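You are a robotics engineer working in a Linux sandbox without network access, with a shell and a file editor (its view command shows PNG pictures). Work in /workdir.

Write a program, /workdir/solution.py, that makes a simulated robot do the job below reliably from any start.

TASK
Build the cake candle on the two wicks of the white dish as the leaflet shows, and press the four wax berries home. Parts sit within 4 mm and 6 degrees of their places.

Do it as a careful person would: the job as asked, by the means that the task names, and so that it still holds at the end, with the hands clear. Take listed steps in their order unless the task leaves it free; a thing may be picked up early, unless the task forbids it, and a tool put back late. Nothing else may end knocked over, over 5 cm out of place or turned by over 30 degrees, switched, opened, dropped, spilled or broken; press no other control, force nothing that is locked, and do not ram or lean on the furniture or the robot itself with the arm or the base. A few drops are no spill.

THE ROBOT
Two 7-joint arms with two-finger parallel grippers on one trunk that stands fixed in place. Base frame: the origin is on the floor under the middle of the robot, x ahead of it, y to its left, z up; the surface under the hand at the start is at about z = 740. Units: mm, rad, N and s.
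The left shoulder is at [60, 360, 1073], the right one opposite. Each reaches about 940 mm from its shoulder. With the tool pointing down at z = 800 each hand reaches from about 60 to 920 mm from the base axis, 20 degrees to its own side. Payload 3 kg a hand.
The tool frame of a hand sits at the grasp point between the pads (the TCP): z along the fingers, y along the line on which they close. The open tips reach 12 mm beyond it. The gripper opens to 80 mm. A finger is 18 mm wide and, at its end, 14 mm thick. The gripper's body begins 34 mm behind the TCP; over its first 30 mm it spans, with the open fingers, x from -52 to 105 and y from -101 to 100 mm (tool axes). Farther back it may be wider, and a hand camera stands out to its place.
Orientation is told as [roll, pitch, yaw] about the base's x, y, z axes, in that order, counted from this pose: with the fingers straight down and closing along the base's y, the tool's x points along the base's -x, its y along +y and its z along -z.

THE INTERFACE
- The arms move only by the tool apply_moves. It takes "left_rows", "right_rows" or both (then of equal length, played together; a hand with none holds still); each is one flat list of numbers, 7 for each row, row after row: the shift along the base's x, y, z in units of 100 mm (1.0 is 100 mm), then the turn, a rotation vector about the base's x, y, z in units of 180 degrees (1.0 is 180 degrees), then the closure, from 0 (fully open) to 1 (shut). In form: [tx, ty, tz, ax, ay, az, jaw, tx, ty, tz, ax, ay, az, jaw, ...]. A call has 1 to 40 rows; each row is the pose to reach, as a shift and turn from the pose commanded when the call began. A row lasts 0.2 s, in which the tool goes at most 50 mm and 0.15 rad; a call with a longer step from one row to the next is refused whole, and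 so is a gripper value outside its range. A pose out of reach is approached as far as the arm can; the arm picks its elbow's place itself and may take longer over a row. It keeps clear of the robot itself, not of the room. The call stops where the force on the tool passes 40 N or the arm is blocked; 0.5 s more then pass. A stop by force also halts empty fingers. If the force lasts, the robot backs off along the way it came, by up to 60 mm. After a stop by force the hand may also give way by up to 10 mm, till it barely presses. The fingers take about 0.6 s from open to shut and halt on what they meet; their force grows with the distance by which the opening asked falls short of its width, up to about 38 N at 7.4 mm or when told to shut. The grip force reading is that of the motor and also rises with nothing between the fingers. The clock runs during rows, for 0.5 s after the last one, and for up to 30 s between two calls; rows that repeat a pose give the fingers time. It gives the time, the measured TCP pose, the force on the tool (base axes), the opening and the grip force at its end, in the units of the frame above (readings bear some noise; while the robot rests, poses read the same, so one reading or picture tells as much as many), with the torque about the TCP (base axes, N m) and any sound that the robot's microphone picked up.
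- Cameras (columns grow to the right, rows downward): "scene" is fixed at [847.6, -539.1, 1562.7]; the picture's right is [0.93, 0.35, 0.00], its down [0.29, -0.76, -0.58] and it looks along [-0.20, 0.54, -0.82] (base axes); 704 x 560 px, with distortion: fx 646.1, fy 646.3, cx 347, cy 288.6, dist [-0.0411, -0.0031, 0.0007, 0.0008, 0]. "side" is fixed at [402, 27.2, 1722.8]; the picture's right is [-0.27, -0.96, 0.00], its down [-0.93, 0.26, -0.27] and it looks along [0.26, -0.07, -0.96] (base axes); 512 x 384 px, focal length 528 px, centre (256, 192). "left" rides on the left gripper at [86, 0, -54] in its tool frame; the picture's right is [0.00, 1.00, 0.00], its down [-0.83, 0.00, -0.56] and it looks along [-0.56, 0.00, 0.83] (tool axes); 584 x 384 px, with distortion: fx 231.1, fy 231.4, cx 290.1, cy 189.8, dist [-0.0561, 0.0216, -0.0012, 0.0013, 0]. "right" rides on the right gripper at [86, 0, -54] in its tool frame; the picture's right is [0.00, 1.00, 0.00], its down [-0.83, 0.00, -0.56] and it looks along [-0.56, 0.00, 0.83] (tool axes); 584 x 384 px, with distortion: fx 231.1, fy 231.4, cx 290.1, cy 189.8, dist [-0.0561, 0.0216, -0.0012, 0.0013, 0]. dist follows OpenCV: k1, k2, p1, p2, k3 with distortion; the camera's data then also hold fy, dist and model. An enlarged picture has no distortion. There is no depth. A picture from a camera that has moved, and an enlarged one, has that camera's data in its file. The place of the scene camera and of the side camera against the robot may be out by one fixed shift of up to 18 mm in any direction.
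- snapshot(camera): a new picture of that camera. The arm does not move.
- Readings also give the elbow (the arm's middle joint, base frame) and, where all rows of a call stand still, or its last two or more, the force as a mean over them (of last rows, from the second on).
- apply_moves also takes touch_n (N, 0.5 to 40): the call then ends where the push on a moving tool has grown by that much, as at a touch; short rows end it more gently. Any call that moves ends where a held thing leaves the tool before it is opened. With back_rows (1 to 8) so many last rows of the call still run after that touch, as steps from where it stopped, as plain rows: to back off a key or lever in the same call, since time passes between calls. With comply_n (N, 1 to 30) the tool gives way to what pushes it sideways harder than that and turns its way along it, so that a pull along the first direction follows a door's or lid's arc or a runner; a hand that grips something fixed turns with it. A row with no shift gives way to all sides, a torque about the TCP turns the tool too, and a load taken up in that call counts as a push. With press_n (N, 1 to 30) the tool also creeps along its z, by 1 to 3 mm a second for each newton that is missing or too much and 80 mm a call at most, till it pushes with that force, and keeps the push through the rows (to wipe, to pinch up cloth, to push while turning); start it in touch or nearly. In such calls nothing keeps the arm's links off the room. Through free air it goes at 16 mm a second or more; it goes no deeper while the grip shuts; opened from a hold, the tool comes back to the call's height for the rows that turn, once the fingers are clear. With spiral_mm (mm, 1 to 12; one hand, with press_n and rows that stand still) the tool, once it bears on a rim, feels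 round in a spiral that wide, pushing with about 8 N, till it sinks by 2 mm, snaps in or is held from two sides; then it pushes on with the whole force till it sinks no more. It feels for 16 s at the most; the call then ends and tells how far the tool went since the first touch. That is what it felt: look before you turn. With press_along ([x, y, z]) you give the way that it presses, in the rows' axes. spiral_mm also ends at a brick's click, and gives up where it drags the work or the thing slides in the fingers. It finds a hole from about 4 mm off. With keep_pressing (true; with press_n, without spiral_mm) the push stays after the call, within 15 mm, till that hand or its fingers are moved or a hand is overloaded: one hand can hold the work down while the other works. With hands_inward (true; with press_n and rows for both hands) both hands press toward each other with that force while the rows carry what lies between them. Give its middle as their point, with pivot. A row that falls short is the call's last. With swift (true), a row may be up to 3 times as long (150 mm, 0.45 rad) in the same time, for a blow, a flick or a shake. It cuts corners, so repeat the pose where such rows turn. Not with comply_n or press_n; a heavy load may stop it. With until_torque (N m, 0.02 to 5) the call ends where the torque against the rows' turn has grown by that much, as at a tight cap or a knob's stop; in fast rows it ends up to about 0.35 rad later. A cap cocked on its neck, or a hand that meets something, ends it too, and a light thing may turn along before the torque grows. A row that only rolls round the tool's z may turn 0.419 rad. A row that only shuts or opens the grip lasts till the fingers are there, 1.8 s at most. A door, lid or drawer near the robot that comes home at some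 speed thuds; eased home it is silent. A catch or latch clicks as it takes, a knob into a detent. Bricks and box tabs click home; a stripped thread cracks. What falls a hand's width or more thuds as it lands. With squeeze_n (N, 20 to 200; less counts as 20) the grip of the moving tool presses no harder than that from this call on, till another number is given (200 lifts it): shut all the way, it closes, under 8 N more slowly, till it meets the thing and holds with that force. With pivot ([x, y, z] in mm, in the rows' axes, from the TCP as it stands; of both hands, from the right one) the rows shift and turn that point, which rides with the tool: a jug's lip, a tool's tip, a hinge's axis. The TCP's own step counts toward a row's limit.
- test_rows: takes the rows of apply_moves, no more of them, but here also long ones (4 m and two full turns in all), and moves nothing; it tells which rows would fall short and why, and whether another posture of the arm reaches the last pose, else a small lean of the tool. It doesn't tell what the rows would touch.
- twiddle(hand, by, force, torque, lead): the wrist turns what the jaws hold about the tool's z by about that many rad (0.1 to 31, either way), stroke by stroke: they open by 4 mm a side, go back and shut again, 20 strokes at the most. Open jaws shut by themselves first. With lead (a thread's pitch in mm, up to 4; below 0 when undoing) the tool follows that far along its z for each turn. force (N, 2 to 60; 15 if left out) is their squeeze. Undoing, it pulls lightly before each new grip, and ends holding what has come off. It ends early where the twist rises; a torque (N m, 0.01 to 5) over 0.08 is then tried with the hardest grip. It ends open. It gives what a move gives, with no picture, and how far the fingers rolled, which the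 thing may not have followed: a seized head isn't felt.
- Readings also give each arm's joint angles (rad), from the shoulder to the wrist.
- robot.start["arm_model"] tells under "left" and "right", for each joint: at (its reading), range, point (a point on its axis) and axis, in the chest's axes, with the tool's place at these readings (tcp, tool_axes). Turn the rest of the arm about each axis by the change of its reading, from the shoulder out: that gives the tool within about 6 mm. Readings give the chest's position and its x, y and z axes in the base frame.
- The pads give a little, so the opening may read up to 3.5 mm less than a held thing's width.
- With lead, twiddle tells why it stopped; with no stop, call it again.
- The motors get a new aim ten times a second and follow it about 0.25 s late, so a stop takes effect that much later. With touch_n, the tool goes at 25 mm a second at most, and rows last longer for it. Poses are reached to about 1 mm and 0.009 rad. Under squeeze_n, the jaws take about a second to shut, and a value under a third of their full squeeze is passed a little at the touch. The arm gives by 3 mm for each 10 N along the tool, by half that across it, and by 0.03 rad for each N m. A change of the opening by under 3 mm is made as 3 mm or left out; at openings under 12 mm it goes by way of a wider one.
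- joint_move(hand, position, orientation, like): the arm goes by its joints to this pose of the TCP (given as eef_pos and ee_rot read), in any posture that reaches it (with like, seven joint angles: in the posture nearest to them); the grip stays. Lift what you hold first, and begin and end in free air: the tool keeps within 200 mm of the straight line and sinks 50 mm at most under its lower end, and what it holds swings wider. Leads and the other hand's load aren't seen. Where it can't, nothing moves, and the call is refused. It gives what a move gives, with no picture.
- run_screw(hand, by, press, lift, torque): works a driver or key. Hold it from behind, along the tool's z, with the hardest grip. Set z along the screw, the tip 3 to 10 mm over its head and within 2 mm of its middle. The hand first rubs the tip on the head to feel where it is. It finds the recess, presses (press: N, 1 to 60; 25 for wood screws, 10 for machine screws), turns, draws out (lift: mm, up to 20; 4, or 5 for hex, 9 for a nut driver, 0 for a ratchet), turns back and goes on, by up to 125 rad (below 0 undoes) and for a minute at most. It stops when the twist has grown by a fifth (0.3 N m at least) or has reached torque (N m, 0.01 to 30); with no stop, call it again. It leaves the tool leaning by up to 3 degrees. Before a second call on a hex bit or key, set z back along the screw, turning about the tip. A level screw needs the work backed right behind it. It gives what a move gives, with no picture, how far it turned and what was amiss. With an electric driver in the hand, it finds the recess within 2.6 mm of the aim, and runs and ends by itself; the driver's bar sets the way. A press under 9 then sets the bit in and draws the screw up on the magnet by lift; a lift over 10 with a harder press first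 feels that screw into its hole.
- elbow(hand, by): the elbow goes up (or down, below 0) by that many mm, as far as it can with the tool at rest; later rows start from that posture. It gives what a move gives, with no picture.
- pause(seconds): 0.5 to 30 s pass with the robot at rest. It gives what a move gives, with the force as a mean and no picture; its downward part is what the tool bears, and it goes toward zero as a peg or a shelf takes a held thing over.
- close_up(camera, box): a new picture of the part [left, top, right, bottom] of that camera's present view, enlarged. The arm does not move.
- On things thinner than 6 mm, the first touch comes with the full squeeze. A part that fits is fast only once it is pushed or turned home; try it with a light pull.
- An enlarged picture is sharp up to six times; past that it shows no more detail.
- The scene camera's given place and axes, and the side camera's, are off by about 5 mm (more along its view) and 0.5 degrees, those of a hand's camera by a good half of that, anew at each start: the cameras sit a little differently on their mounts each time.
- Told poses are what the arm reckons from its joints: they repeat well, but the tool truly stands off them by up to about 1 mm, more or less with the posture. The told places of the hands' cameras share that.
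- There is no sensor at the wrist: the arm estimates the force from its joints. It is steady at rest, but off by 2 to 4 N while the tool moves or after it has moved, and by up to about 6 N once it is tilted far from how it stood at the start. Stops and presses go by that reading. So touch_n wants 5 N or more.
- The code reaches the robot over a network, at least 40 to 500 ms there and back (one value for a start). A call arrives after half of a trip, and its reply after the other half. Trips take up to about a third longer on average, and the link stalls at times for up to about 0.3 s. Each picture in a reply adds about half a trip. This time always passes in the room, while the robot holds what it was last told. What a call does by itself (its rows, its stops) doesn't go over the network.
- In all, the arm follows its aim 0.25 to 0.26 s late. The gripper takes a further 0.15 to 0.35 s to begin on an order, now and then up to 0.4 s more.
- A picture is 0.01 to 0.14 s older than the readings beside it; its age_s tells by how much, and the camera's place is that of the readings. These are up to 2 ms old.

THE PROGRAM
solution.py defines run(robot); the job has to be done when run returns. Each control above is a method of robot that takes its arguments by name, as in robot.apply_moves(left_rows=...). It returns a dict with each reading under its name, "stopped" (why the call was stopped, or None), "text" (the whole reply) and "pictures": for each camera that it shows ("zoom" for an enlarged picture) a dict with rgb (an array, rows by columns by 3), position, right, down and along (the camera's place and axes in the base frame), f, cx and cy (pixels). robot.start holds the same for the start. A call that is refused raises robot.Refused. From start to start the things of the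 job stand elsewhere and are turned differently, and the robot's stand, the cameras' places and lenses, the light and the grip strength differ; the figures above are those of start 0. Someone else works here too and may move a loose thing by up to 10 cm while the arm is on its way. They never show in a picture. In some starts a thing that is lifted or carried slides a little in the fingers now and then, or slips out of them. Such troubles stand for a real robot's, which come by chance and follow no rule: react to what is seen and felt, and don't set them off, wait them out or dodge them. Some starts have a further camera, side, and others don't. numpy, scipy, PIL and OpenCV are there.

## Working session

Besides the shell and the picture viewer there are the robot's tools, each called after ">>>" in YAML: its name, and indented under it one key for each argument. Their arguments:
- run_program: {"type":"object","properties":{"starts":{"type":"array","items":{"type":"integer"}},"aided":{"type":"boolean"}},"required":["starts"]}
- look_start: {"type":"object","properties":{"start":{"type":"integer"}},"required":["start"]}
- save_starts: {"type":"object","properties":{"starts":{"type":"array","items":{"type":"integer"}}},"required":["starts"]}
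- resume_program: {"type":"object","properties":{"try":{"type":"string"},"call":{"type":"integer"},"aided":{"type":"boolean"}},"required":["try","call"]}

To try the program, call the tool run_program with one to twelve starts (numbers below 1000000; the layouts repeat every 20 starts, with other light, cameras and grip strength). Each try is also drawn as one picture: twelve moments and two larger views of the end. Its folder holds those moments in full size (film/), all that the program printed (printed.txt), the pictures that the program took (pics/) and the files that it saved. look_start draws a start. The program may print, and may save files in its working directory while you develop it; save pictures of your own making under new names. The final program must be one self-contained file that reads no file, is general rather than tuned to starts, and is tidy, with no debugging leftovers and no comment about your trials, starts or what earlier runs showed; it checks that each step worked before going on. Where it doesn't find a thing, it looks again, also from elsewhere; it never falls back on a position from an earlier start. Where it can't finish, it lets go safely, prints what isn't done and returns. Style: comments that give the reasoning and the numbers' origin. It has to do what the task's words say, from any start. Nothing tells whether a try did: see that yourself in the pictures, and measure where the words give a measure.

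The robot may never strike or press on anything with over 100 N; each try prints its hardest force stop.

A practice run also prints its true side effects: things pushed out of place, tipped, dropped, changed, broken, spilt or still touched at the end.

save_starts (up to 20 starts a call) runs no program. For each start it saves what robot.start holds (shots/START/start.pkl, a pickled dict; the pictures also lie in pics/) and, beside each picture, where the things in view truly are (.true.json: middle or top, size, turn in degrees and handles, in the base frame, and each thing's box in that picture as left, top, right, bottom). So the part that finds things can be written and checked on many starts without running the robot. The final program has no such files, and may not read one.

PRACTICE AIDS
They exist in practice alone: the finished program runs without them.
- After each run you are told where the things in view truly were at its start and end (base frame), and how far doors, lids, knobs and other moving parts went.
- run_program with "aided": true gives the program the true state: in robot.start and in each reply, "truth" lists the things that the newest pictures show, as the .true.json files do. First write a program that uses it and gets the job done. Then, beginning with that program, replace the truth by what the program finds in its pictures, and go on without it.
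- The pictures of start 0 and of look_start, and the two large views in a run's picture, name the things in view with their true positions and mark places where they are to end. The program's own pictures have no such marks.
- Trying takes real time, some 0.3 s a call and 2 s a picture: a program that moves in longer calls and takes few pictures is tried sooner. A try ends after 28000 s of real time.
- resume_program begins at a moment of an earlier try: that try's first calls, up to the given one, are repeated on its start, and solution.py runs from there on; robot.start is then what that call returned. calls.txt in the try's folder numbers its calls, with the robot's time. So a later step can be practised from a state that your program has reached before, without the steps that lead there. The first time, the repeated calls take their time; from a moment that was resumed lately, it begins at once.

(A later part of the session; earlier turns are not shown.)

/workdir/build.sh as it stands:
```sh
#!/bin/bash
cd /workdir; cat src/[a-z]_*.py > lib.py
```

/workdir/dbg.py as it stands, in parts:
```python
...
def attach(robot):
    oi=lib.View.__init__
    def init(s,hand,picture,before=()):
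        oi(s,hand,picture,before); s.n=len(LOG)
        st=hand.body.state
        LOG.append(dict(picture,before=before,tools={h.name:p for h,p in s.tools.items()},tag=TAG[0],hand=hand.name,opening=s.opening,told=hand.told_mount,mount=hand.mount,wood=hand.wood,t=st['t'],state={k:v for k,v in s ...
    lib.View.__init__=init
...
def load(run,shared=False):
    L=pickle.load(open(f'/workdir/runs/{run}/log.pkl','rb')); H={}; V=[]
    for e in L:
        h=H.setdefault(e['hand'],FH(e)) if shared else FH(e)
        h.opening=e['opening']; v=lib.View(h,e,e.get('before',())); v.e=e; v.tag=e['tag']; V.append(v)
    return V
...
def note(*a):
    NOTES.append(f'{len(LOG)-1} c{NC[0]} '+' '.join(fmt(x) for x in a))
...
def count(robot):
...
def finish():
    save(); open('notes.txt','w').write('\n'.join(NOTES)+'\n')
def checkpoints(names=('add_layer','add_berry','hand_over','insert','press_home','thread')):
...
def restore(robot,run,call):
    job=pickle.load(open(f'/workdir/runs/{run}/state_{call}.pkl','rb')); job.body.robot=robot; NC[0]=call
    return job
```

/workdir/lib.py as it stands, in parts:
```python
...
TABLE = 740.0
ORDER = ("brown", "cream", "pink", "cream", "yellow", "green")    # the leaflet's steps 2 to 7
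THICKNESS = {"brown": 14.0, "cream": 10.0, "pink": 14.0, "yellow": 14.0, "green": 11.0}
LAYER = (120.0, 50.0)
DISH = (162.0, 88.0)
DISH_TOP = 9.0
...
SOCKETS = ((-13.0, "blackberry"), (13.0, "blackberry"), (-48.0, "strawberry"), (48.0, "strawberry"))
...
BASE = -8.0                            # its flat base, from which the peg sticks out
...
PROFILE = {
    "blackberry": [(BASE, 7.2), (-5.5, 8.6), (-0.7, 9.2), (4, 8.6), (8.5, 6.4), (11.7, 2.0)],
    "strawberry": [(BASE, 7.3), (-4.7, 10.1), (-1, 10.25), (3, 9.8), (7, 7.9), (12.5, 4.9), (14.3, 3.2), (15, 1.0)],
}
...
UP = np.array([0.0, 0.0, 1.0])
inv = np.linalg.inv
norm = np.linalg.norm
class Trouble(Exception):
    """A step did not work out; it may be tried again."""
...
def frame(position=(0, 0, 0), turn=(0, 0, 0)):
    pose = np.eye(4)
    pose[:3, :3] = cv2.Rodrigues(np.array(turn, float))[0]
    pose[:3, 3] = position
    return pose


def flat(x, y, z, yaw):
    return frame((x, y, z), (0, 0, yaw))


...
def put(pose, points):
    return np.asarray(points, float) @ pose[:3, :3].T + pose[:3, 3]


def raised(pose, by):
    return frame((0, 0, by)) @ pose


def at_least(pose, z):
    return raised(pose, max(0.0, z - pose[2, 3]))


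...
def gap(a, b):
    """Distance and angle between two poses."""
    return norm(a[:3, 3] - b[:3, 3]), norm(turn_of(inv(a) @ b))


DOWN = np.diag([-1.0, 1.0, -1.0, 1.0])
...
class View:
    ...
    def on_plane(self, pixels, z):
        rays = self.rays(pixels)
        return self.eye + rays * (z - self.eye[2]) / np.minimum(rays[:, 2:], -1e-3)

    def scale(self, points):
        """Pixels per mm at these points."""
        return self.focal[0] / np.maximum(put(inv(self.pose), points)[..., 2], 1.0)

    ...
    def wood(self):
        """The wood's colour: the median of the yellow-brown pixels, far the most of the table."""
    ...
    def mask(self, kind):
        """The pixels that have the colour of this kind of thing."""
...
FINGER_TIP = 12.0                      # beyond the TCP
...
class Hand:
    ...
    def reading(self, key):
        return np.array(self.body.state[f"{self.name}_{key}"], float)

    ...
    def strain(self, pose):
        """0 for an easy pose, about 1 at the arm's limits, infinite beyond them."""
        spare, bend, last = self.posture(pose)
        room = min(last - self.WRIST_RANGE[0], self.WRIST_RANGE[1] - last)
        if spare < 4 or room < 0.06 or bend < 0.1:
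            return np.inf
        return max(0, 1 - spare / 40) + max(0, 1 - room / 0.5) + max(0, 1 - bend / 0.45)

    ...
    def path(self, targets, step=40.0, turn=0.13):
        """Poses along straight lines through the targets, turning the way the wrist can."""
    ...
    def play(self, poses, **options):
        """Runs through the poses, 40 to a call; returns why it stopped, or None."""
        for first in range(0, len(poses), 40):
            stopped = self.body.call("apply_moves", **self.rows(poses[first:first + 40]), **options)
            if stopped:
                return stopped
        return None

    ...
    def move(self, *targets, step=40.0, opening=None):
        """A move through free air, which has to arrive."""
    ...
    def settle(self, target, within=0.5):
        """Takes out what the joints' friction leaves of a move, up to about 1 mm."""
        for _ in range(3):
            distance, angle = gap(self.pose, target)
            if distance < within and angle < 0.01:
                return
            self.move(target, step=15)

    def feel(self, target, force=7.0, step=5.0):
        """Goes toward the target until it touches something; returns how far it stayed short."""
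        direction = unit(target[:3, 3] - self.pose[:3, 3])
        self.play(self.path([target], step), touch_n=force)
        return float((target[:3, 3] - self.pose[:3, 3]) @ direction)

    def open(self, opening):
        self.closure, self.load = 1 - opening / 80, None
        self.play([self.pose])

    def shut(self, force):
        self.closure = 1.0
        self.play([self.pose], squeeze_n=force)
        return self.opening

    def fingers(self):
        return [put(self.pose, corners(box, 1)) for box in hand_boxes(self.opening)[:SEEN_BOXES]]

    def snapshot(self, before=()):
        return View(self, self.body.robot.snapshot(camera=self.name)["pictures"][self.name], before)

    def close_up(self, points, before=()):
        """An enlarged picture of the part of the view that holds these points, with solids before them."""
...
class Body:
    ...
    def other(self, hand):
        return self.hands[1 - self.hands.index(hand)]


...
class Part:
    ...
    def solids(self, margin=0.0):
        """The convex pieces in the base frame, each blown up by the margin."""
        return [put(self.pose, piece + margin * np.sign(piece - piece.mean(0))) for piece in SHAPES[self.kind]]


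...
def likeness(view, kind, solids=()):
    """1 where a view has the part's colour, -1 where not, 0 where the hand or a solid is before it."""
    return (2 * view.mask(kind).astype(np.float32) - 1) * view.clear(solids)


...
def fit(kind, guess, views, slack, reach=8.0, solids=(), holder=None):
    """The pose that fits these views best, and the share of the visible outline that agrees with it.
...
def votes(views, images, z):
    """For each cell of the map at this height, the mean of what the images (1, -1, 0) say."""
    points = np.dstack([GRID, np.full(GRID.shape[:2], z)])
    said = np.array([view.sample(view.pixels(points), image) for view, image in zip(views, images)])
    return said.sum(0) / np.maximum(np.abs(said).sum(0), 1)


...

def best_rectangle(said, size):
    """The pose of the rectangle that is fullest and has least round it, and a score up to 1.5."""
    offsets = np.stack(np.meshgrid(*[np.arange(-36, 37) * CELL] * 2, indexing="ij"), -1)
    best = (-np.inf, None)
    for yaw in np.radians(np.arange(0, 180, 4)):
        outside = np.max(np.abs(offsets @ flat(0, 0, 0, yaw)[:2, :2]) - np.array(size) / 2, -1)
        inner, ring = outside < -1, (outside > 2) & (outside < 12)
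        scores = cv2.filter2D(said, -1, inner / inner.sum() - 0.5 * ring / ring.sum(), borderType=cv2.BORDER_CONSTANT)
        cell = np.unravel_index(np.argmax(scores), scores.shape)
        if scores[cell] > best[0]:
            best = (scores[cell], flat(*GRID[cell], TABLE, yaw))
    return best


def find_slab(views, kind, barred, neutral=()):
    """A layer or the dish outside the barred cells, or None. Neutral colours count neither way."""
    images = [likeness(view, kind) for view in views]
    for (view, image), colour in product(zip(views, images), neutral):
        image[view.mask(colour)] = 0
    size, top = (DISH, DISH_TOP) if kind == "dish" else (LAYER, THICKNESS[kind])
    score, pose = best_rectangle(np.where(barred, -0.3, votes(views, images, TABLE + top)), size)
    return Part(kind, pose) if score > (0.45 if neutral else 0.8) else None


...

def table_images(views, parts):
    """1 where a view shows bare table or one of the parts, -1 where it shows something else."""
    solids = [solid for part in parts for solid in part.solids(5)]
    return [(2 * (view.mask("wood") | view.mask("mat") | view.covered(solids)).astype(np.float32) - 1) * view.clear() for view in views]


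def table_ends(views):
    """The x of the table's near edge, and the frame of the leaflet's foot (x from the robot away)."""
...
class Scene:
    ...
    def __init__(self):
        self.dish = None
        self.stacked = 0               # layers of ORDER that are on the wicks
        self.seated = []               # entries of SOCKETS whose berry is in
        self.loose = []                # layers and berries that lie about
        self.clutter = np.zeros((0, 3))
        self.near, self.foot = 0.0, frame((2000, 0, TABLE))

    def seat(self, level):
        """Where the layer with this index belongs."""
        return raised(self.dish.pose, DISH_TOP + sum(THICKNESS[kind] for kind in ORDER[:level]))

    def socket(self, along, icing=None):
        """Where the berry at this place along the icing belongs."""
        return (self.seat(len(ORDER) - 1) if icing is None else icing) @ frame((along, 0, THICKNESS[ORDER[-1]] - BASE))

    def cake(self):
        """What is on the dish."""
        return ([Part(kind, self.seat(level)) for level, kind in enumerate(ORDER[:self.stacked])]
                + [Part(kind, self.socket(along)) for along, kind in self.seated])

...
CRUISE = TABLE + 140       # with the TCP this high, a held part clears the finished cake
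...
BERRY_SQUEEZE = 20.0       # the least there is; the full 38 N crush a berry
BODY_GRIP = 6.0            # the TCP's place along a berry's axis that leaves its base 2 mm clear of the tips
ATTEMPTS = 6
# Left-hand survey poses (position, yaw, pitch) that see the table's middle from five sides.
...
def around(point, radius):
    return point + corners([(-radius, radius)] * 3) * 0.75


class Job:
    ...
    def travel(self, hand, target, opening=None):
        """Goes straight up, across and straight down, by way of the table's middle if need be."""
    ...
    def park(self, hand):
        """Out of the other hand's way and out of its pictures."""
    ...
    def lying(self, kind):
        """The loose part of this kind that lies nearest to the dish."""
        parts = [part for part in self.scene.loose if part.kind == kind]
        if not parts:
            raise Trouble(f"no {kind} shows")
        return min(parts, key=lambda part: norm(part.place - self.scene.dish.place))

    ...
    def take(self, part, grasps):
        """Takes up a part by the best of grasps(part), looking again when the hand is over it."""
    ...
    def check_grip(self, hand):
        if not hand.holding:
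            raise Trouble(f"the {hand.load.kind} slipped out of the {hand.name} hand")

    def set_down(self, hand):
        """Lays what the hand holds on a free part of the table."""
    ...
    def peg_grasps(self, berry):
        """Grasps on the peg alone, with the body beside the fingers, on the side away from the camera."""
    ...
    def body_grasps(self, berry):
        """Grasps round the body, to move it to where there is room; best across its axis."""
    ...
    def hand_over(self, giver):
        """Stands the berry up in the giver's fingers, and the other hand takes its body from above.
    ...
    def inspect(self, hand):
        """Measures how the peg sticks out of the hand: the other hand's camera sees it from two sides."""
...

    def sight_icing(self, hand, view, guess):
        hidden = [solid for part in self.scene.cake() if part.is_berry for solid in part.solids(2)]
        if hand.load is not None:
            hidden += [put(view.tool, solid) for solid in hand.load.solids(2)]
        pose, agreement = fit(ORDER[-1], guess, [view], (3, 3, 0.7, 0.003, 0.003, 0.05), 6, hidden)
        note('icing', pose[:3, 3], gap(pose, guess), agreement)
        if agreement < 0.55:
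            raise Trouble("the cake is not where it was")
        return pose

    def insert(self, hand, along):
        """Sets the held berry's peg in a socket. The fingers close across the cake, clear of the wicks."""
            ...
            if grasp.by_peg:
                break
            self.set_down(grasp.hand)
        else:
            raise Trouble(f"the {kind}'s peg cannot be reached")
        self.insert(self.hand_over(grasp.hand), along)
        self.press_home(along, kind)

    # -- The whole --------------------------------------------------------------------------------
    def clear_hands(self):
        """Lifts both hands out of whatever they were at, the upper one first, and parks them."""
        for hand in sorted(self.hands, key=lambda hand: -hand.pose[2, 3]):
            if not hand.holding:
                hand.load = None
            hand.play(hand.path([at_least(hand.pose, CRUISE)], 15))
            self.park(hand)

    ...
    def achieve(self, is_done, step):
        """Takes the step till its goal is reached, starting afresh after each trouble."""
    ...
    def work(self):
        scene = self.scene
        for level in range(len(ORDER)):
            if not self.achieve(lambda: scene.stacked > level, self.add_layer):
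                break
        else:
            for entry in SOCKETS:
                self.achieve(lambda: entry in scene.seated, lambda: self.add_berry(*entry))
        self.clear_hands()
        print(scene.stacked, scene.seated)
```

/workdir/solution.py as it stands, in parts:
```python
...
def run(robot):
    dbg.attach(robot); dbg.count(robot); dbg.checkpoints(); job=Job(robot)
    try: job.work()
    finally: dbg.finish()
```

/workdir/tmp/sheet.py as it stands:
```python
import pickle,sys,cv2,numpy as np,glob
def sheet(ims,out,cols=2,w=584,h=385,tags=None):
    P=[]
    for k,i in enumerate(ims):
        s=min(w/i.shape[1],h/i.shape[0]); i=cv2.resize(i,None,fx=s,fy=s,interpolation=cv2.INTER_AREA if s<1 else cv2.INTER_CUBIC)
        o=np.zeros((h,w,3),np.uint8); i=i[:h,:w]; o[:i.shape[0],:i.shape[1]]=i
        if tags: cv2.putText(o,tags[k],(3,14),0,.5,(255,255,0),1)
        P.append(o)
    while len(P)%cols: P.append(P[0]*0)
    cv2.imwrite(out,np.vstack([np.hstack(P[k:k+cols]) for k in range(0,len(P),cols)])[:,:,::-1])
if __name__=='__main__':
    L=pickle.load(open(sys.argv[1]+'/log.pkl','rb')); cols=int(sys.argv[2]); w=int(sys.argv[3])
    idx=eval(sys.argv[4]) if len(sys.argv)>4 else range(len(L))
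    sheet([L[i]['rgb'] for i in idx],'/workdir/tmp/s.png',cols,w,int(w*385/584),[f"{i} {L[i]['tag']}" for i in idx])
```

View /workdir/tmp/s1.png

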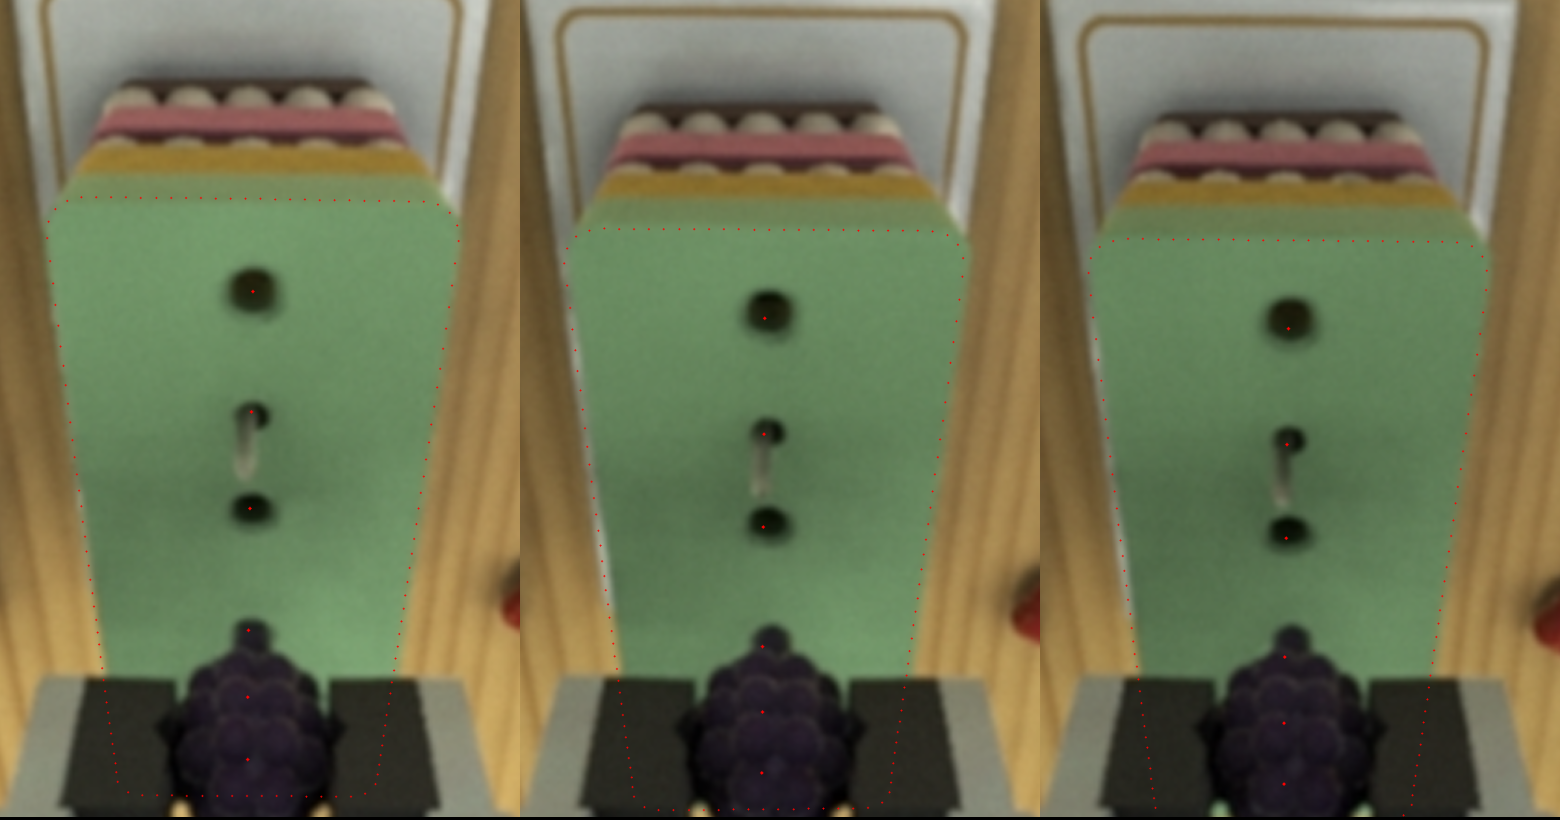

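View /workdir/tmp/s.png

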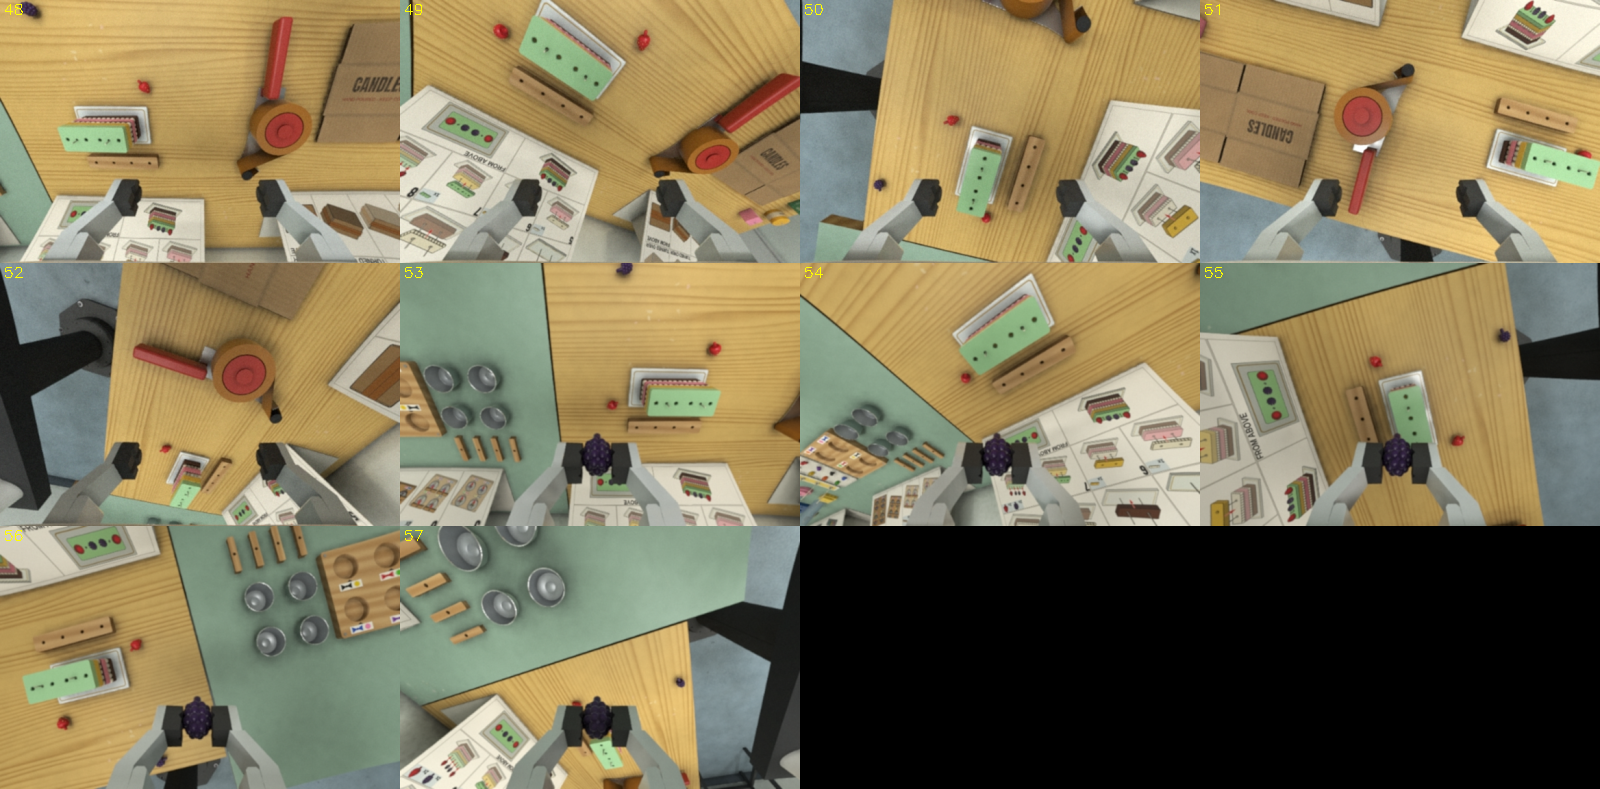

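```bash
cd /workdir; cat > tmp/d2.py <<'EOF'
import sys; sys.path.insert(0,'/workdir'); sys.path.insert(0,'/workdir/tmp')
from lib import *
import dbg
from sheet import sheet
V=dbg.load('020_start4')[48:58]
near,foot=table_ends(V); print(near,foot[:2,3])
images=[likeness(v,'dish') for v in V]
for (v,im),c in product(zip(V,images),set(ORDER)-{'cream'}): im[v.mask(c)]=0
m=votes(V,images,749); print(best_rectangle(m,DISH))
g=votes(V,[likeness(v,'green') for v in V],821.5); print(best_rectangle(g,LAYER))
f=lambda a: np.dstack([((a+1)*127).astype(np.uint8)]*3)
sheet([f(m),f(g),f(images[1]),f(images[5])],'tmp/s.png',2,600,400)
for v in V: print(np.round(v.hand.wood,2),np.round(v.wood(),2))
EOF
python tmp/d2.py
```

```text
399.0 [864.   0.]
(np.float32(0.8112733), array([[-3.48994967e-02, -9.99390827e-01,  0.00000000e+00,
         9.03000000e+02],
       [ 9.99390827e-01, -3.48994967e-02,  0.00000000e+00,
        -1.80000000e+01],
       [ 0.00000000e+00,  0.00000000e+00,  1.00000000e+00,
         7.40000000e+02],
       [ 0.00000000e+00,  0.00000000e+00,  0.00000000e+00,
         1.00000000e+00]]))
(np.float32(1.4535749), array([[ 3.48994967e-02, -9.99390827e-01,  0.00000000e+00,
         6.45000000e+02],
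       [ 9.99390827e-01,  3.48994967e-02,  0.00000000e+00,
        -2.40000000e+01],
       [ 0.00000000e+00,  0.00000000e+00,  1.00000000e+00,
         7.40000000e+02],
       [ 0.00000000e+00,  0.00000000e+00,  0.00000000e+00,
         1.00000000e+00]]))
[ 0.19 -0.5   5.01] [ 0.19 -0.5   5.06]
[ 0.19 -0.5   5.01] [ 0.19 -0.52  5.02]
[ 0.19 -0.5   5.01] [ 0.18 -0.5   5.07]
[ 0.19 -0.5   5.01] [ 0.19 -0.49  5.09]
[ 0.19 -0.5   5.01] [ 0.19 -0.51  5.  ]
[ 0.19 -0.52  4.97] [ 0.18 -0.51  5.09]
[ 0.19 -0.52  4.97] [ 0.19 -0.52  5.05]
[ 0.19 -0.52  4.97] [ 0.18 -0.5   4.97]
[ 0.19 -0.52  4.97] [ 0.19 -0.51  5.01]
[ 0.19 -0.52  4.97] [ 0.18 -0.51  5.18]
```

View /workdir/tmp/s.png

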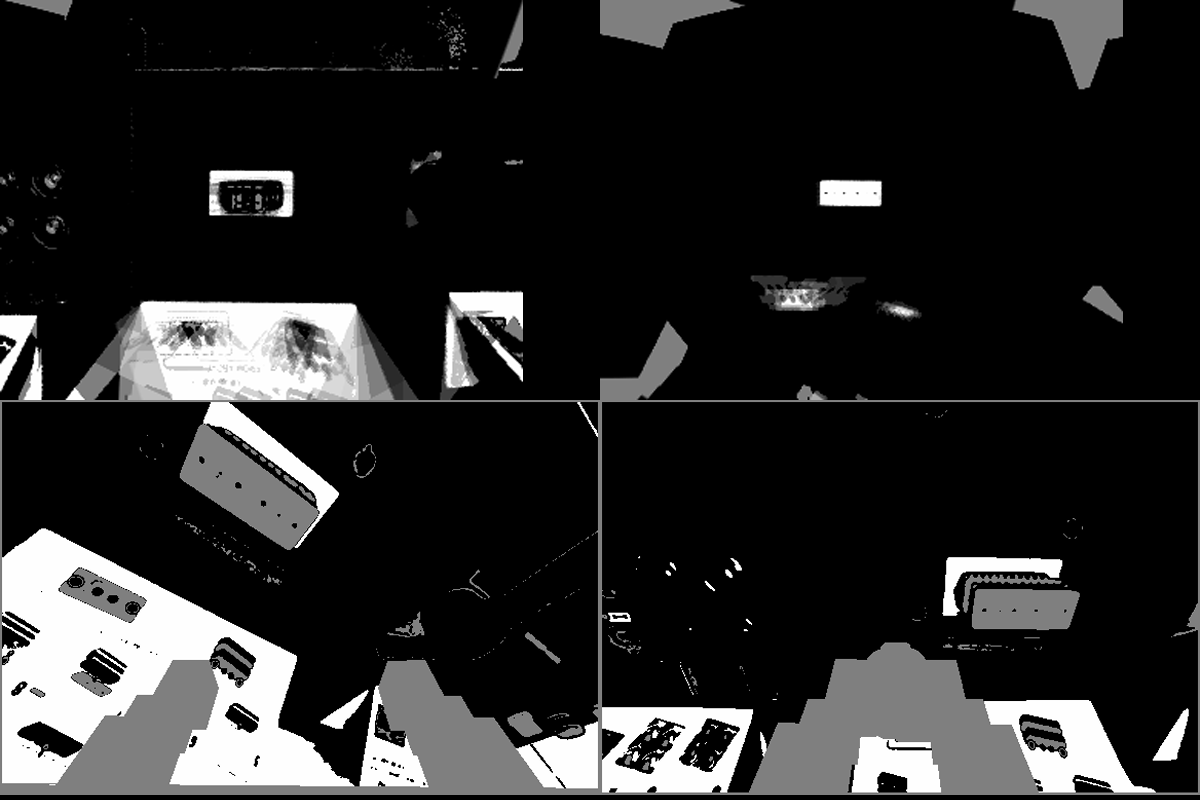

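```bash
cd /workdir; python - <<'EOF'
p='src/e_find.py'; s=open(p).read()
s=s.replace('''def best_rectangle(said, size):
    """The pose of the rectangle that is fullest and has least round it, and a score up to 1.5."""
''','''def best_rectangle(said, size, hollow):
    """The rectangle that is fullest, but for its hollow, and has least round it: score (to 1.5) and pose."""
''')
s=s.replace('''        outside = np.max(np.abs(offsets @ flat(0, 0, 0, yaw)[:2, :2]) - np.array(size) / 2, -1)
        inner, ring = outside < -1, (outside > 2) & (outside < 12)
''','''        local = np.abs(offsets @ flat(0, 0, 0, yaw)[:2, :2])
        outside = np.max(local - np.array(size) / 2, -1)
        inner, ring = (outside < -1) & np.any(2 * local >= hollow, -1), (outside > 2) & (outside < 12)
''')
s=s.replace('''    size, top = (DISH, DISH_TOP) if kind == "dish" else (LAYER, THICKNESS[kind])
    score, pose = best_rectangle(np.where(barred, -0.3, votes(views, images, TABLE + top)), size)
    return Part(kind, pose) if score > (0.45 if neutral else 0.8) else None
''','''    # Of the dish only the rim counts, which the cake leaves bare.
    size, hollow, top = (DISH, np.add(LAYER, 12), DISH_TOP) if kind == "dish" else (LAYER, (0, 0), THICKNESS[kind])
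    score, pose = best_rectangle(np.where(barred, -0.3, votes(views, images, TABLE + top)), size, hollow)
    note('slab', kind, score, pose[:2, 3])
    return Part(kind, pose) if score > 0.8 else None
''')
s=s.replace('''def table_images(''','''def socket_near(view, point):
    """The middle of the dark hole that a close view shows in the icing within 7 mm of the point."""
    green = view.image[..., 1]
    dark = (green < 0.55 * np.percentile(green, 70)).astype(np.uint8)
    _, _, stats, middles = cv2.connectedComponentsWithStats(dark)
    for area, middle in zip(stats[:, cv2.CC_STAT_AREA] / view.scale(point) ** 2, middles):
        hole = view.on_plane(middle, point[2] - 0.6)[0]        # the dark begins within the 1.2 mm chamfer
        if 18 < area < 70 and norm(hole - point) < 7:          # 6 mm wide; a wick's hole is 4
            note('socket', hole - point, area)
            return np.r_[hole[:2], point[2]]
    raise Trouble("the socket does not show")


def table_images(''')
open(p,'w').write(s)

p='src/f_scene.py'; s=open(p).read()
s=s.replace('''    def socket(self, along, icing=None):
        """Where the berry at this place along the icing belongs."""
        return (self.seat(len(ORDER) - 1) if icing is None else icing) @ frame((along, 0, THICKNESS[ORDER[-1]] - BASE))
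''','''    def socket(self, along):
        """Where the berry at this place along the icing belongs."""
        return self.seat(len(ORDER)) @ frame((along, 0, -BASE))
''')
s=s.replace('''        self.seated = []               # entries of SOCKETS whose berry is in
''','''        self.seated = []               # entries of SOCKETS whose berry is in ...
        self.pressed = []              # ... and has snapped home
''')
open(p,'w').write(s)

p='src/g_job.py'; s=open(p).read()
a=s.index('    def sight_icing('); b=s.index('    # -- The whole')
s=s[:a]+'''    def look_at_socket(self, hand, pose, along):
        """A close-up from 20 degrees off the vertical, where an error in height matters little."""
        self.travel(hand, at_least(pose @ frame((-45, 0, 0)), CRUISE), None if hand.load else 40)
        scene, view = self.scene, hand.snapshot()
        hidden = [solid for part in scene.cake() if part.is_berry for solid in part.solids(2)]
        hidden += [put(view.tool, solid) for solid in hand.load.solids(2)] if hand.load else []
        icing, agreement = fit(ORDER[-1], scene.seat(len(ORDER) - 1), [view], (1, 2, 0.7, 0, 0, 0.03), 5, hidden)
        note('icing', put(inv(scene.seat(len(ORDER) - 1)), icing[:3, 3]), agreement)
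        if agreement < 0.55:
            raise Trouble("the cake is not where it was")
        return hand.close_up(around(put(scene.socket(along), (0, 0, BASE / 2)), 20))

    def facing_cake(self, hand, along, grip):
        """The cost and the turn of the easier way to hold the hand over a socket, closing across the cake."""
        poses = [(self.scene.socket(along) @ flat(0, 0, 0, turn) @ grip, turn) for turn in (0, np.pi)]
        return min((hand.strain(pose) + hand.strain(raised(pose, 50) @ frame((-45, 0, 0))) + 0.05 * gap(pose, hand.pose)[1], turn)
                   for pose, turn in poses)

    def insert(self, hand, along):
        """Sets the held berry's peg in a socket and lets go."""
        berry = hand.load
        # The chamfers catch a peg from 2 mm off. After a miss the berry may have slid in the fingers.
        for asides in ([(0, 0)], [(0, 0)], [(0, 0), (2, 0), (-2, 0), (0, 2), (0, -2)]):
            self.inspect(hand)
            place = self.scene.socket(along) @ flat(0, 0, 0, self.facing_cake(hand, along, inv(berry.pose))[1])
            view = self.look_at_socket(hand, place @ inv(berry.pose), along)
            place[:3, 3] = socket_near(view, put(place, (0, 0, BASE))) - BASE * UP
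            hand.move(at_least(place @ inv(berry.pose), CRUISE))
            for aside in asides:
                self.check_grip(hand)
                over, inside = [place @ frame((*aside, height)) @ inv(berry.pose) for height in (16, 1)]
                hand.move(over, step=10)
                hand.settle(over, 0.4)
                # The peg runs in freely but for its last 1.2 mm; beside the socket it stops at its full length.
                short = hand.feel(inside, 6, 1.5)
                note('insert', short, hand.reading('wrist_force'), hand.opening)
                self.check_grip(hand)
                if short < 3:
                    hand.open(28)
                    return
                hand.move(raised(hand.pose, 10), step=10)
        raise Trouble(f"the {berry.kind}'s peg does not find its socket")

    def press_home(self, along, kind):
        """Presses on the standing berry's tip with the shut fingers, harder and harder till it snaps in."""
        scene = self.scene
        grip = frame((0, 0, PROFILE[kind][-1][0] + FINGER_TIP)) @ DOWN
        hand = min(self.hands, key=lambda hand: self.facing_cake(hand, along, grip)[0] + gap(hand.pose, scene.socket(along))[0] / 1000)
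        place = scene.socket(along) @ flat(0, 0, 0, self.facing_cake(hand, along, grip)[1])
        self.park(self.body.other(hand))
        view = self.look_at_socket(hand, place @ grip, along)
        pose, agreement = fit(kind, raised(place, 1), [view], (2, 2, 0.5, 0, 0, 0), 5)
        note('stands', put(inv(place), pose[:3, 3]), agreement)
        place[:2, 3] = pose[:2, 3]
        hand.shut(BERRY_SQUEEZE)
        hand.move(at_least(place @ grip, CRUISE), raised(place @ grip, 8), step=20)
        short = hand.feel(raised(place @ grip, -3), 5, 1)
        note('touch', short, hand.pose[:3, 3], hand.reading('wrist_force'))
        for force in range(8, 31, 2):
            hand.play([hand.pose] * 4, press_n=force)
            note('press', force, hand.pose[:3, 3], hand.reading('wrist_force'))
            if "snap" in self.body.state["text"]:
                note('keys', {k: v for k, v in self.body.state.items() if 'snap' in str(v) and k != 'text'})
                break
        hand.move(at_least(hand.pose, CRUISE), step=15)
        scene.pressed.append((along, kind))

    def add_berry(self, along, kind):
        scene = self.scene
        if (along, kind) not in scene.seated:
            for _ in range(3):
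                grasp = self.take(self.lying(kind), lambda berry: self.peg_grasps(berry) + self.body_grasps(berry))
                if grasp.by_peg:
                    break
                self.set_down(grasp.hand)
            else:
                raise Trouble(f"the {kind}'s peg cannot be reached")
            self.insert(self.hand_over(grasp.hand), along)
            scene.seated.append((along, kind))
        self.press_home(along, kind)

'''+s[b:]
s=s.replace("lambda: entry in scene.seated","lambda: entry in scene.pressed")
open(p,'w').write(s)
p='src/g_job.py'; s=open(p).read()
s=s.replace('''            for entry in SOCKETS:
                self.achieve(lambda: entry in scene.pressed, lambda: self.add_berry(*entry))
''','''            for entry in SOCKETS:
                if not self.achieve(lambda: entry in scene.pressed, lambda: self.add_berry(*entry)): break
''').replace("ATTEMPTS = 6","ATTEMPTS = 3")
open(p,'w').write(s)
EOF
cat > tmp/resume_tpl.py <<'EOF'
import sys; sys.path.insert(0,'/workdir')
from lib import *
import dbg
def run(robot):
    dbg.attach(robot); dbg.count(robot); job=dbg.restore(robot,'RUN',CALL); dbg.checkpoints()
    try:
        BODY
    finally: dbg.finish()
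EOF
cp solution.py tmp/full.py
cat > res.sh <<'EOF'
#!/bin/bash
# res.sh RUN CALL 'python body'
cd /workdir; ./build.sh; python - "$@" <<'PY'
import sys
s=open('tmp/resume_tpl.py').read().replace('RUN',sys.argv[1]).replace('CALL',sys.argv[2]).replace('BODY',sys.argv[3] if len(sys.argv)>3 else 'job.work()')
open('solution.py','w').write(s)
PY
EOF
chmod +x res.sh; ./res.sh 020_start4 165 'job.scene.pressed=[]; job.work()'
```

```text
(no output)
```

>>> resume_program:
  try: "020_start4"
  call: 165

```text
start 4: the program ran to its end; ended at 654 s after 373 calls; force stops 0; side effects: cc berry2 broken; picture: runs/021_start4/film.png
truly, at the start (base frame, mm): wicked cake dish middle [647.0, -22.0, 787.0], turned -91.0 degrees; brown wax sponge middle [771.0, 161.0, 747.0], turned -90.0 degrees; wax cream layer middle [521.0, -148.0, 745.0], turned -8.0 degrees; pink wax sponge middle [544.0, -253.0, 747.0], turned -27.0 degrees; wax cream layer middle [547.0, 174.0, 745.0], turned -85.0 degrees; yellow wax sponge middle [465.0, -7.0, 747.0], turned -63.0 degrees; green wax icing middle [708.0, -201.0, 746.0], turned -177.0 degrees; wax strawberry middle [561.0, 60.0, 750.0], turned 103.0 degrees; wax blackberry middle [634.0, 103.0, 749.0], turned 118.0 degrees; wax blackberry middle [432.0, -126.0, 749.0], turned -75.0 degrees; wax strawberry middle [684.0, -139.0, 750.0], turned 4.0 degrees; red tape gun middle [603.0, 326.0, 769.0], turned 0.0 degrees; brown carton right wall middle [570.0, 505.0, 744.0], turned to 2.0 degrees (shut 90.0, open 0.0); brown carton right bottom flap middle [490.0, 505.0, 744.0], turned to -0.0 degrees (shut 90.0, open 0.0); brown carton right top flap middle [650.0, 505.0, 744.0], turned to -0.0 degrees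 (shut 90.0, open 0.0); brown carton back wall middle [570.0, 535.0, 750.0], turned to 178.0 degrees (shut 90.0, open 0.0)
truly, at the end (base frame, mm): wicked cake dish middle [647.0, -22.0, 787.0], turned -91.0 degrees; brown wax sponge middle [647.0, -21.0, 756.0], turned -90.0 degrees; wax cream layer middle [647.0, -23.0, 768.0], turned 90.0 degrees; pink wax sponge middle [647.0, -21.0, 780.0], turned -91.0 degrees; wax cream layer middle [647.0, -21.0, 792.0], turned -91.0 degrees; yellow wax sponge middle [647.0, -21.0, 804.0], turned -91.0 degrees; green wax icing middle [647.0, -21.0, 816.0], turned 89.0 degrees; wax strawberry middle [479.0, -1.0, 750.0], turned 116.0 degrees; wax blackberry middle [647.0, -34.0, 827.0], turned 85.0 degrees; wax blackberry middle [647.0, -8.0, 827.0], turned -90.0 degrees; wax strawberry middle [684.0, -139.0, 750.0], turned 4.0 degrees; brown carton right bottom flap middle [490.0, 505.0, 744.0], turned to -0.0 degrees (shut 90.0, open 0.0); brown carton back bottom flap middle [486.0, 535.0, 750.0], turned to 0.0 degrees (shut 90.0, open 0.0); brown carton right wall middle [570.0, 505.0, 744.0], turned to 2.0 degrees (shut 90.0, open 0.0); red tape gun middle [603.0, 326.0, 769.0], turned 0.0 degrees; unwicked tin middle [620.0, -408.0, 753.0], turned -90.0 degrees
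truly, parts that move: brown carton right wall turns from 90 (shut) to 0 (open) degrees: 2 at the start, 2 to 2 on the way, 2 at the end; brown carton right bottom flap turns from 90 (shut) to 0 (open) degrees: -0 at the start, -0 to -0 on the way, -0 at the end; brown carton right top flap turns from 90 (shut) to 0 (open) degrees: -0 at the start, -0 to -0 on the way, -0 at the end; brown carton back wall turns from 90 (shut) to 0 (open) degrees: 178 at the start, 178 to 178 on the way, 178 at the end; brown carton back bottom flap turns from 90 (shut) to 0 (open) degrees: 0 at the start, 0 to 0 on the way, 0 at the end
Starting afresh: the strawberry keeps looking different.
Starting afresh: the strawberry keeps looking different.
Starting afresh: there is no room to take the strawberry.
6 [(-13.0, 'blackberry'), (13.0, 'blackberry')]
```

```bash
cd /workdir; cut -c1-200 runs/021_start4/notes.txt
```

```text
-1 c165 >> add_berry -13.0 blackberry
1 c177 measure blackberry [635.3 101.3 750.0] [1.84 0.01] 87.6 0.80
1 c178 grasp left 0.04 True [625.9 118.6 754.2] [0.00 -2.44 0.00] [28.3 1.80]
1 c182 shut 4.00 19.8
1 c183 >> hand_over left
3 c194 offer [480.0 0.00 905.0] [-20.1 -0.12 5.71] [-1.00 -0.01 0.04] 0.76
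3 c195 slack 8.30
5 c200 offer [480.0 0.00 905.0] [-17.6 -0.14 5.39] [-1.00 -0.00 0.09] 0.82
5 c203 taken 16.6 18.5
5 c205 >> insert right -13.0
8 c217 inspect [0.25 -0.31 6.43] [0.76 0.09 7.45] [-0.01 0.01 -1.00] [0.89 -0.00 24.2] 0.72
9 c224 icing [-0.10 0.60 0.22] 0.99
10 c225 socket [-0.78 -0.12 -0.60] 26.4
10 c231 insert 0.06 [-0.20 -0.50 3.30] 16.9
10 c232 >> press_home -13.0 blackberry
11 c236 icing [-0.06 0.78 0.12] 0.99
12 c237 stands [0.74 0.78 1.00] 0.77
12 c240 touch 4.54 [645.9 -34.0 855.1] [0.00 -0.40 1.60]
12 c241 press 8 [645.7 -33.9 854.9] [0.50 -0.60 7.70]
12 c242 press 10 [646.0 -33.8 854.8] [-0.40 -1.20 9.60]
12 c243 press 12 [646.4 -33.6 854.6] [-0.90 -1.40 13.0]
12 c244 press 14 [646.2 -33.5 854.5] [-0.20 -1.80 13.8]
12 c245 SOUND [heard: snap]
12 c245 press 16 [646.1 -33.7 853.5] [-1.80 -2.90 15.3]
12 c245 keys {'heard': 'snap'}
12 c247 >> add_berry 13.0 blackberry
14 c261 measure blackberry [430.3 -123.8 749.9] [1.30 2.78] 87.1 0.82
16 c270 measure blackberry [430.3 -123.8 749.7] [0.29 0.01] 87.9 0.85
16 c271 grasp right 0.72 True [435.5 -142.6 753.9] [-0.00 -2.12 0.00] [30.0 1.61]
16 c277 shut 4.00 38.8
16 c278 >> hand_over right
18 c289 offer [480.0 0.00 905.0] [-20.7 -0.38 4.64] [-1.00 0.03 0.03] 0.52
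18 c290 slack 7.60
20 c295 offer [480.0 0.00 905.0] [-17.9 0.90 3.76] [-1.00 0.00 0.07] 0.67
20 c298 taken 15.8 19.0
20 c300 >> insert left 13.0
23 c312 inspect [-0.11 -0.67 5.98] [-0.13 -0.08 6.88] [-0.00 -0.00 -1.00] [-0.06 -0.05 23.7] 0.75
24 c319 icing [0.67 0.28 0.49] 0.93
25 c320 socket [-0.06 0.72 -0.60] 25.8
25 c323 insert 0.16 [-0.80 1.10 1.10] 16.2
25 c324 >> press_home 13.0 blackberry
26 c328 icing [1.10 -0.96 0.50] 1.00
27 c329 stands [-0.03 1.15 0.97] 0.59
27 c332 touch 4.36 [648.0 -9.10 854.9] [-1.70 1.00 1.70]
27 c333 press 8 [648.2 -9.40 854.7] [-3.50 1.70 8.30]
27 c334 press 10 [648.2 -9.30 854.7] [-3.60 1.00 10.0]
27 c335 press 12 [648.4 -9.40 854.6] [-3.90 1.90 12.3]
27 c336 press 14 [648.2 -9.60 854.6] [-3.40 2.30 13.8]
27 c337 SOUND [heard: snap]
27 c337 press 16 [648.5 -9.40 853.5] [-3.90 2.50 15.3]
27 c337 keys {'heard': 'snap'}
27 c339 >> add_berry -48.0 strawberry
29 c348 measure strawberry [562.0 59.5 750.8] [1.36 0.14] 108.2 0.91
29 c349 grasp left 4.23 False [562.1 59.2 755.3] [0.00 0.00 0.00] [11.0 3.28]
29 c355 shut 19.4 18.3
31 c375 measure strawberry [684.1 -139.7 751.1] [2.33 3.12] 115.9 0.87
33 c384 measure strawberry [682.9 -138.7 752.9] [2.34 2.97] 18.4 0.88
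35 c394 measure strawberry [683.9 -139.1 750.4] [2.72 2.97] 116.3 0.88
37 c403 measure strawberry [682.7 -138.7 752.9] [2.82 3.12] 14.1 0.86
37 c405 TROUBLE the strawberry keeps looking different
47 c432 slab dish 0.88 [645.0 -21.0]
47 c432 >> add_berry -48.0 strawberry
49 c441 measure strawberry [683.5 -139.2 750.1] [1.61 3.13] 116.2 0.89
51 c450 measure strawberry [682.7 -138.7 753.1] [3.18 3.00] 15.5 0.86
53 c459 measure strawberry [684.2 -138.9 750.2] [3.34 2.98] 117.0 0.84
55 c468 measure strawberry [682.5 -138.4 753.8] [4.08 3.03] 11.2 0.67
55 c471 TROUBLE the strawberry keeps looking different
65 c498 slab dish 0.89 [645.0 -21.0]
65 c498 >> add_berry -48.0 strawberry
67 c507 measure strawberry [682.5 -138.5 753.8] [4.41 2.92] 12.8 0.82
69 c518 measure strawberry [682.8 -138.7 751.9] [1.95 0.73] 51.3 0.84
71 c527 measure strawberry [683.5 -139.1 750.6] [1.50 2.98] 115.6 0.87
71 c533 TROUBLE there is no room to take the strawberry
```

```bash
cd /workdir; python tmp/sheet.py runs/021_start4 4 400 "[28,29,30,31,32,33,36,37,68,69,70,71]"; cat > solution.py <<'EOF'
def run(robot):
    def go(w,**k):
        r=robot.apply_moves(right_rows=[0,0,0,0,0,0,1-w/80],**k)
        if w<10:
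            q=robot.pause(seconds=0.5)
            print(w,r['right_gripper_width'],r['right_finger_force'],[q[k] for k in ('right_gripper_width','right_finger_force')])
    for w in (3.5,3.5,3,3,3,2.5,2.5,2.5,2,2,2,1.5,1.5):
        go(w); go(14)
EOF
```

```text
(no output)
```

View /workdir/tmp/s.png

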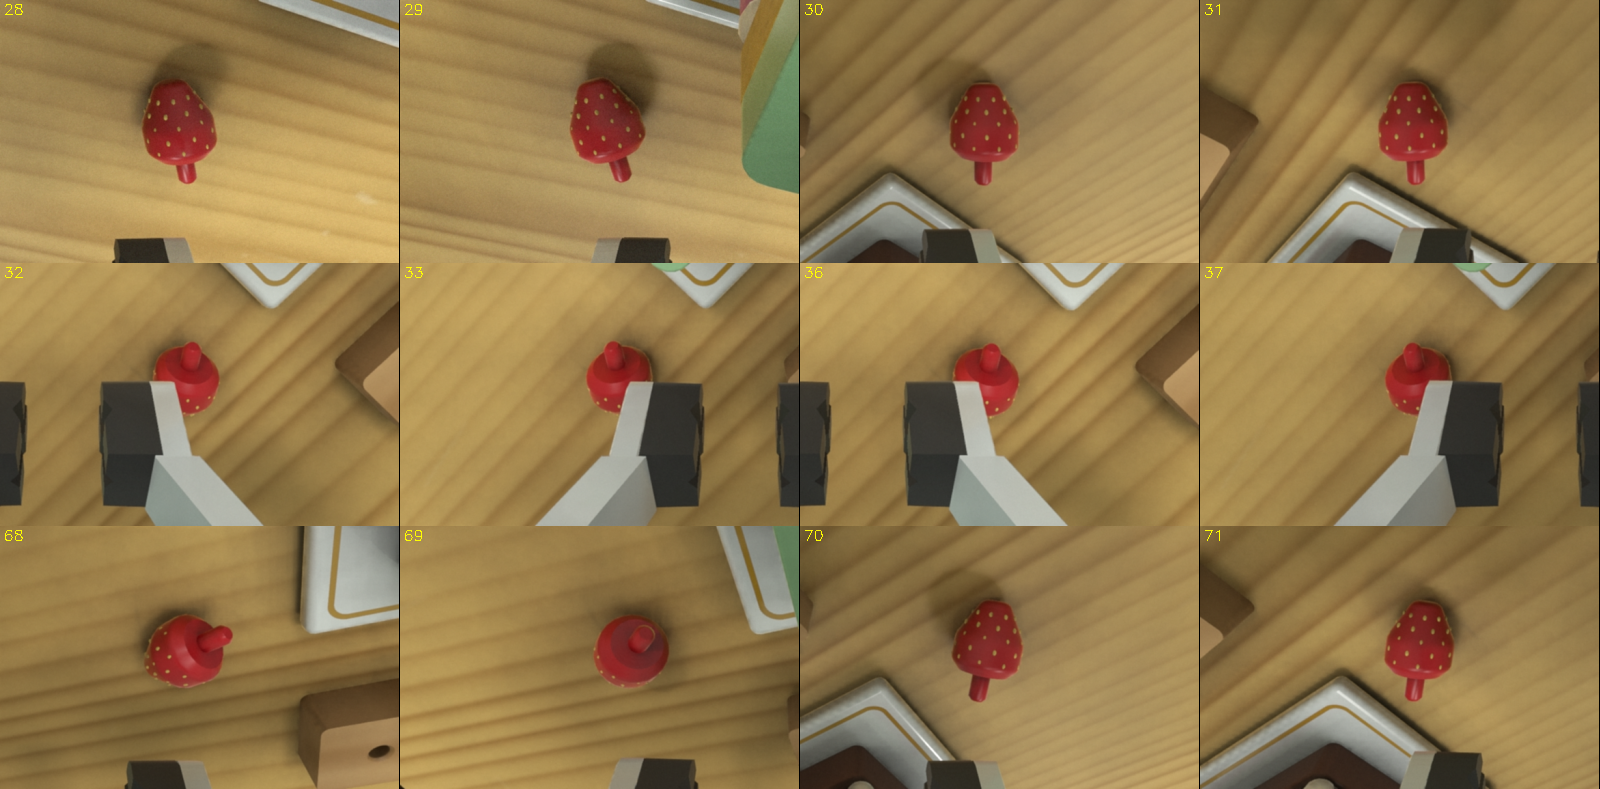

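>>> resume_program:
  try: "021_start4"
  call: 276

```text
start 4: the program ran to its end; ended at 383 s after 39 calls; force stops 0; side effects: cc berry2 broken; picture: runs/022_start4/film.png
truly, at the start (base frame, mm): wicked cake dish middle [647.0, -22.0, 787.0], turned -91.0 degrees; brown wax sponge middle [771.0, 161.0, 747.0], turned -90.0 degrees; wax cream layer middle [521.0, -148.0, 745.0], turned -8.0 degrees; pink wax sponge middle [544.0, -253.0, 747.0], turned -27.0 degrees; wax cream layer middle [547.0, 174.0, 745.0], turned -85.0 degrees; yellow wax sponge middle [465.0, -7.0, 747.0], turned -63.0 degrees; green wax icing middle [708.0, -201.0, 746.0], turned -177.0 degrees; wax strawberry middle [561.0, 60.0, 750.0], turned 103.0 degrees; wax blackberry middle [634.0, 103.0, 749.0], turned 118.0 degrees; wax blackberry middle [432.0, -126.0, 749.0], turned -75.0 degrees; wax strawberry middle [684.0, -139.0, 750.0], turned 4.0 degrees; red tape gun middle [603.0, 326.0, 769.0], turned 0.0 degrees; brown carton right wall middle [570.0, 505.0, 744.0], turned to 2.0 degrees (shut 90.0, open 0.0); brown carton right bottom flap middle [490.0, 505.0, 744.0], turned to -0.0 degrees (shut 90.0, open 0.0); brown carton right top flap middle [650.0, 505.0, 744.0], turned to -0.0 degrees (shut 90.0, open 0.0); brown carton back wall middle [570.0, 535.0, 750.0], turned to 178.0 degrees (shut 90.0, open 0.0)
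truly, at the end (base frame, mm): wicked cake dish middle [647.0, -22.0, 787.0], turned -91.0 degrees; brown wax sponge middle [647.0, -21.0, 756.0], turned -90.0 degrees; wax cream layer middle [647.0, -22.0, 768.0], turned 90.0 degrees; pink wax sponge middle [647.0, -21.0, 780.0], turned -91.0 degrees; wax cream layer middle [647.0, -20.0, 792.0], turned -91.0 degrees; yellow wax sponge middle [646.0, -21.0, 804.0], turned -91.0 degrees; green wax icing middle [646.0, -22.0, 816.0], turned 89.0 degrees; wax strawberry middle [561.0, 60.0, 750.0], turned 103.0 degrees; wax blackberry middle [646.0, -35.0, 827.0], turned 85.0 degrees; wax blackberry middle [432.0, -126.0, 749.0], turned -156.0 degrees; wax strawberry middle [684.0, -139.0, 750.0], turned 4.0 degrees; brown carton right bottom flap middle [490.0, 505.0, 744.0], turned to -0.0 degrees (shut 90.0, open 0.0); brown carton back bottom flap middle [486.0, 535.0, 750.0], turned to 0.0 degrees (shut 90.0, open 0.0); unwicked tin middle [620.0, -408.0, 753.0], turned -90.0 degrees; berry block middle [740.0, -15.0, 748.0], turned -90.0 degrees; brown carton right wall middle [570.0, 505.0, 744.0], turned to 2.0 degrees (shut 90.0, open 0.0)
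truly, parts that move: brown carton right wall turns from 90 (shut) to 0 (open) degrees: 2 at the start, 2 to 2 on the way, 2 at the end; brown carton right bottom flap turns from 90 (shut) to 0 (open) degrees: -0 at the start, -0 to -0 on the way, -0 at the end; brown carton right top flap turns from 90 (shut) to 0 (open) degrees: -0 at the start, -0 to -0 on the way, -0 at the end; brown carton back wall turns from 90 (shut) to 0 (open) degrees: 178 at the start, 178 to 178 on the way, 178 at the end; brown carton back bottom flap turns from 90 (shut) to 0 (open) degrees: 0 at the start, 0 to 0 on the way, 0 at the end
3.5 10.1 0.0 [3.6, 39.2]
3.5 11.9 0.0 [10.8, 0.1]
3 4.3 5.4 [4.3, 5.9]
3 4.0 5.1 [4.3, 6.4]
3 4.0 5.5 [4.3, 5.3]
2.5 4.0 5.7 [4.0, 6.7]
2.5 7.6 0.1 [5.0, 0.0]
2.5 4.0 6.6 [4.0, 7.0]
2 4.0 10.5 [4.0, 10.3]
2 4.0 9.3 [4.0, 10.1]
2 4.0 9.9 [4.0, 10.2]
1.5 3.6 20.1 [3.6, 20.9]
1.5 3.6 20.4 [3.6, 21.3]
```

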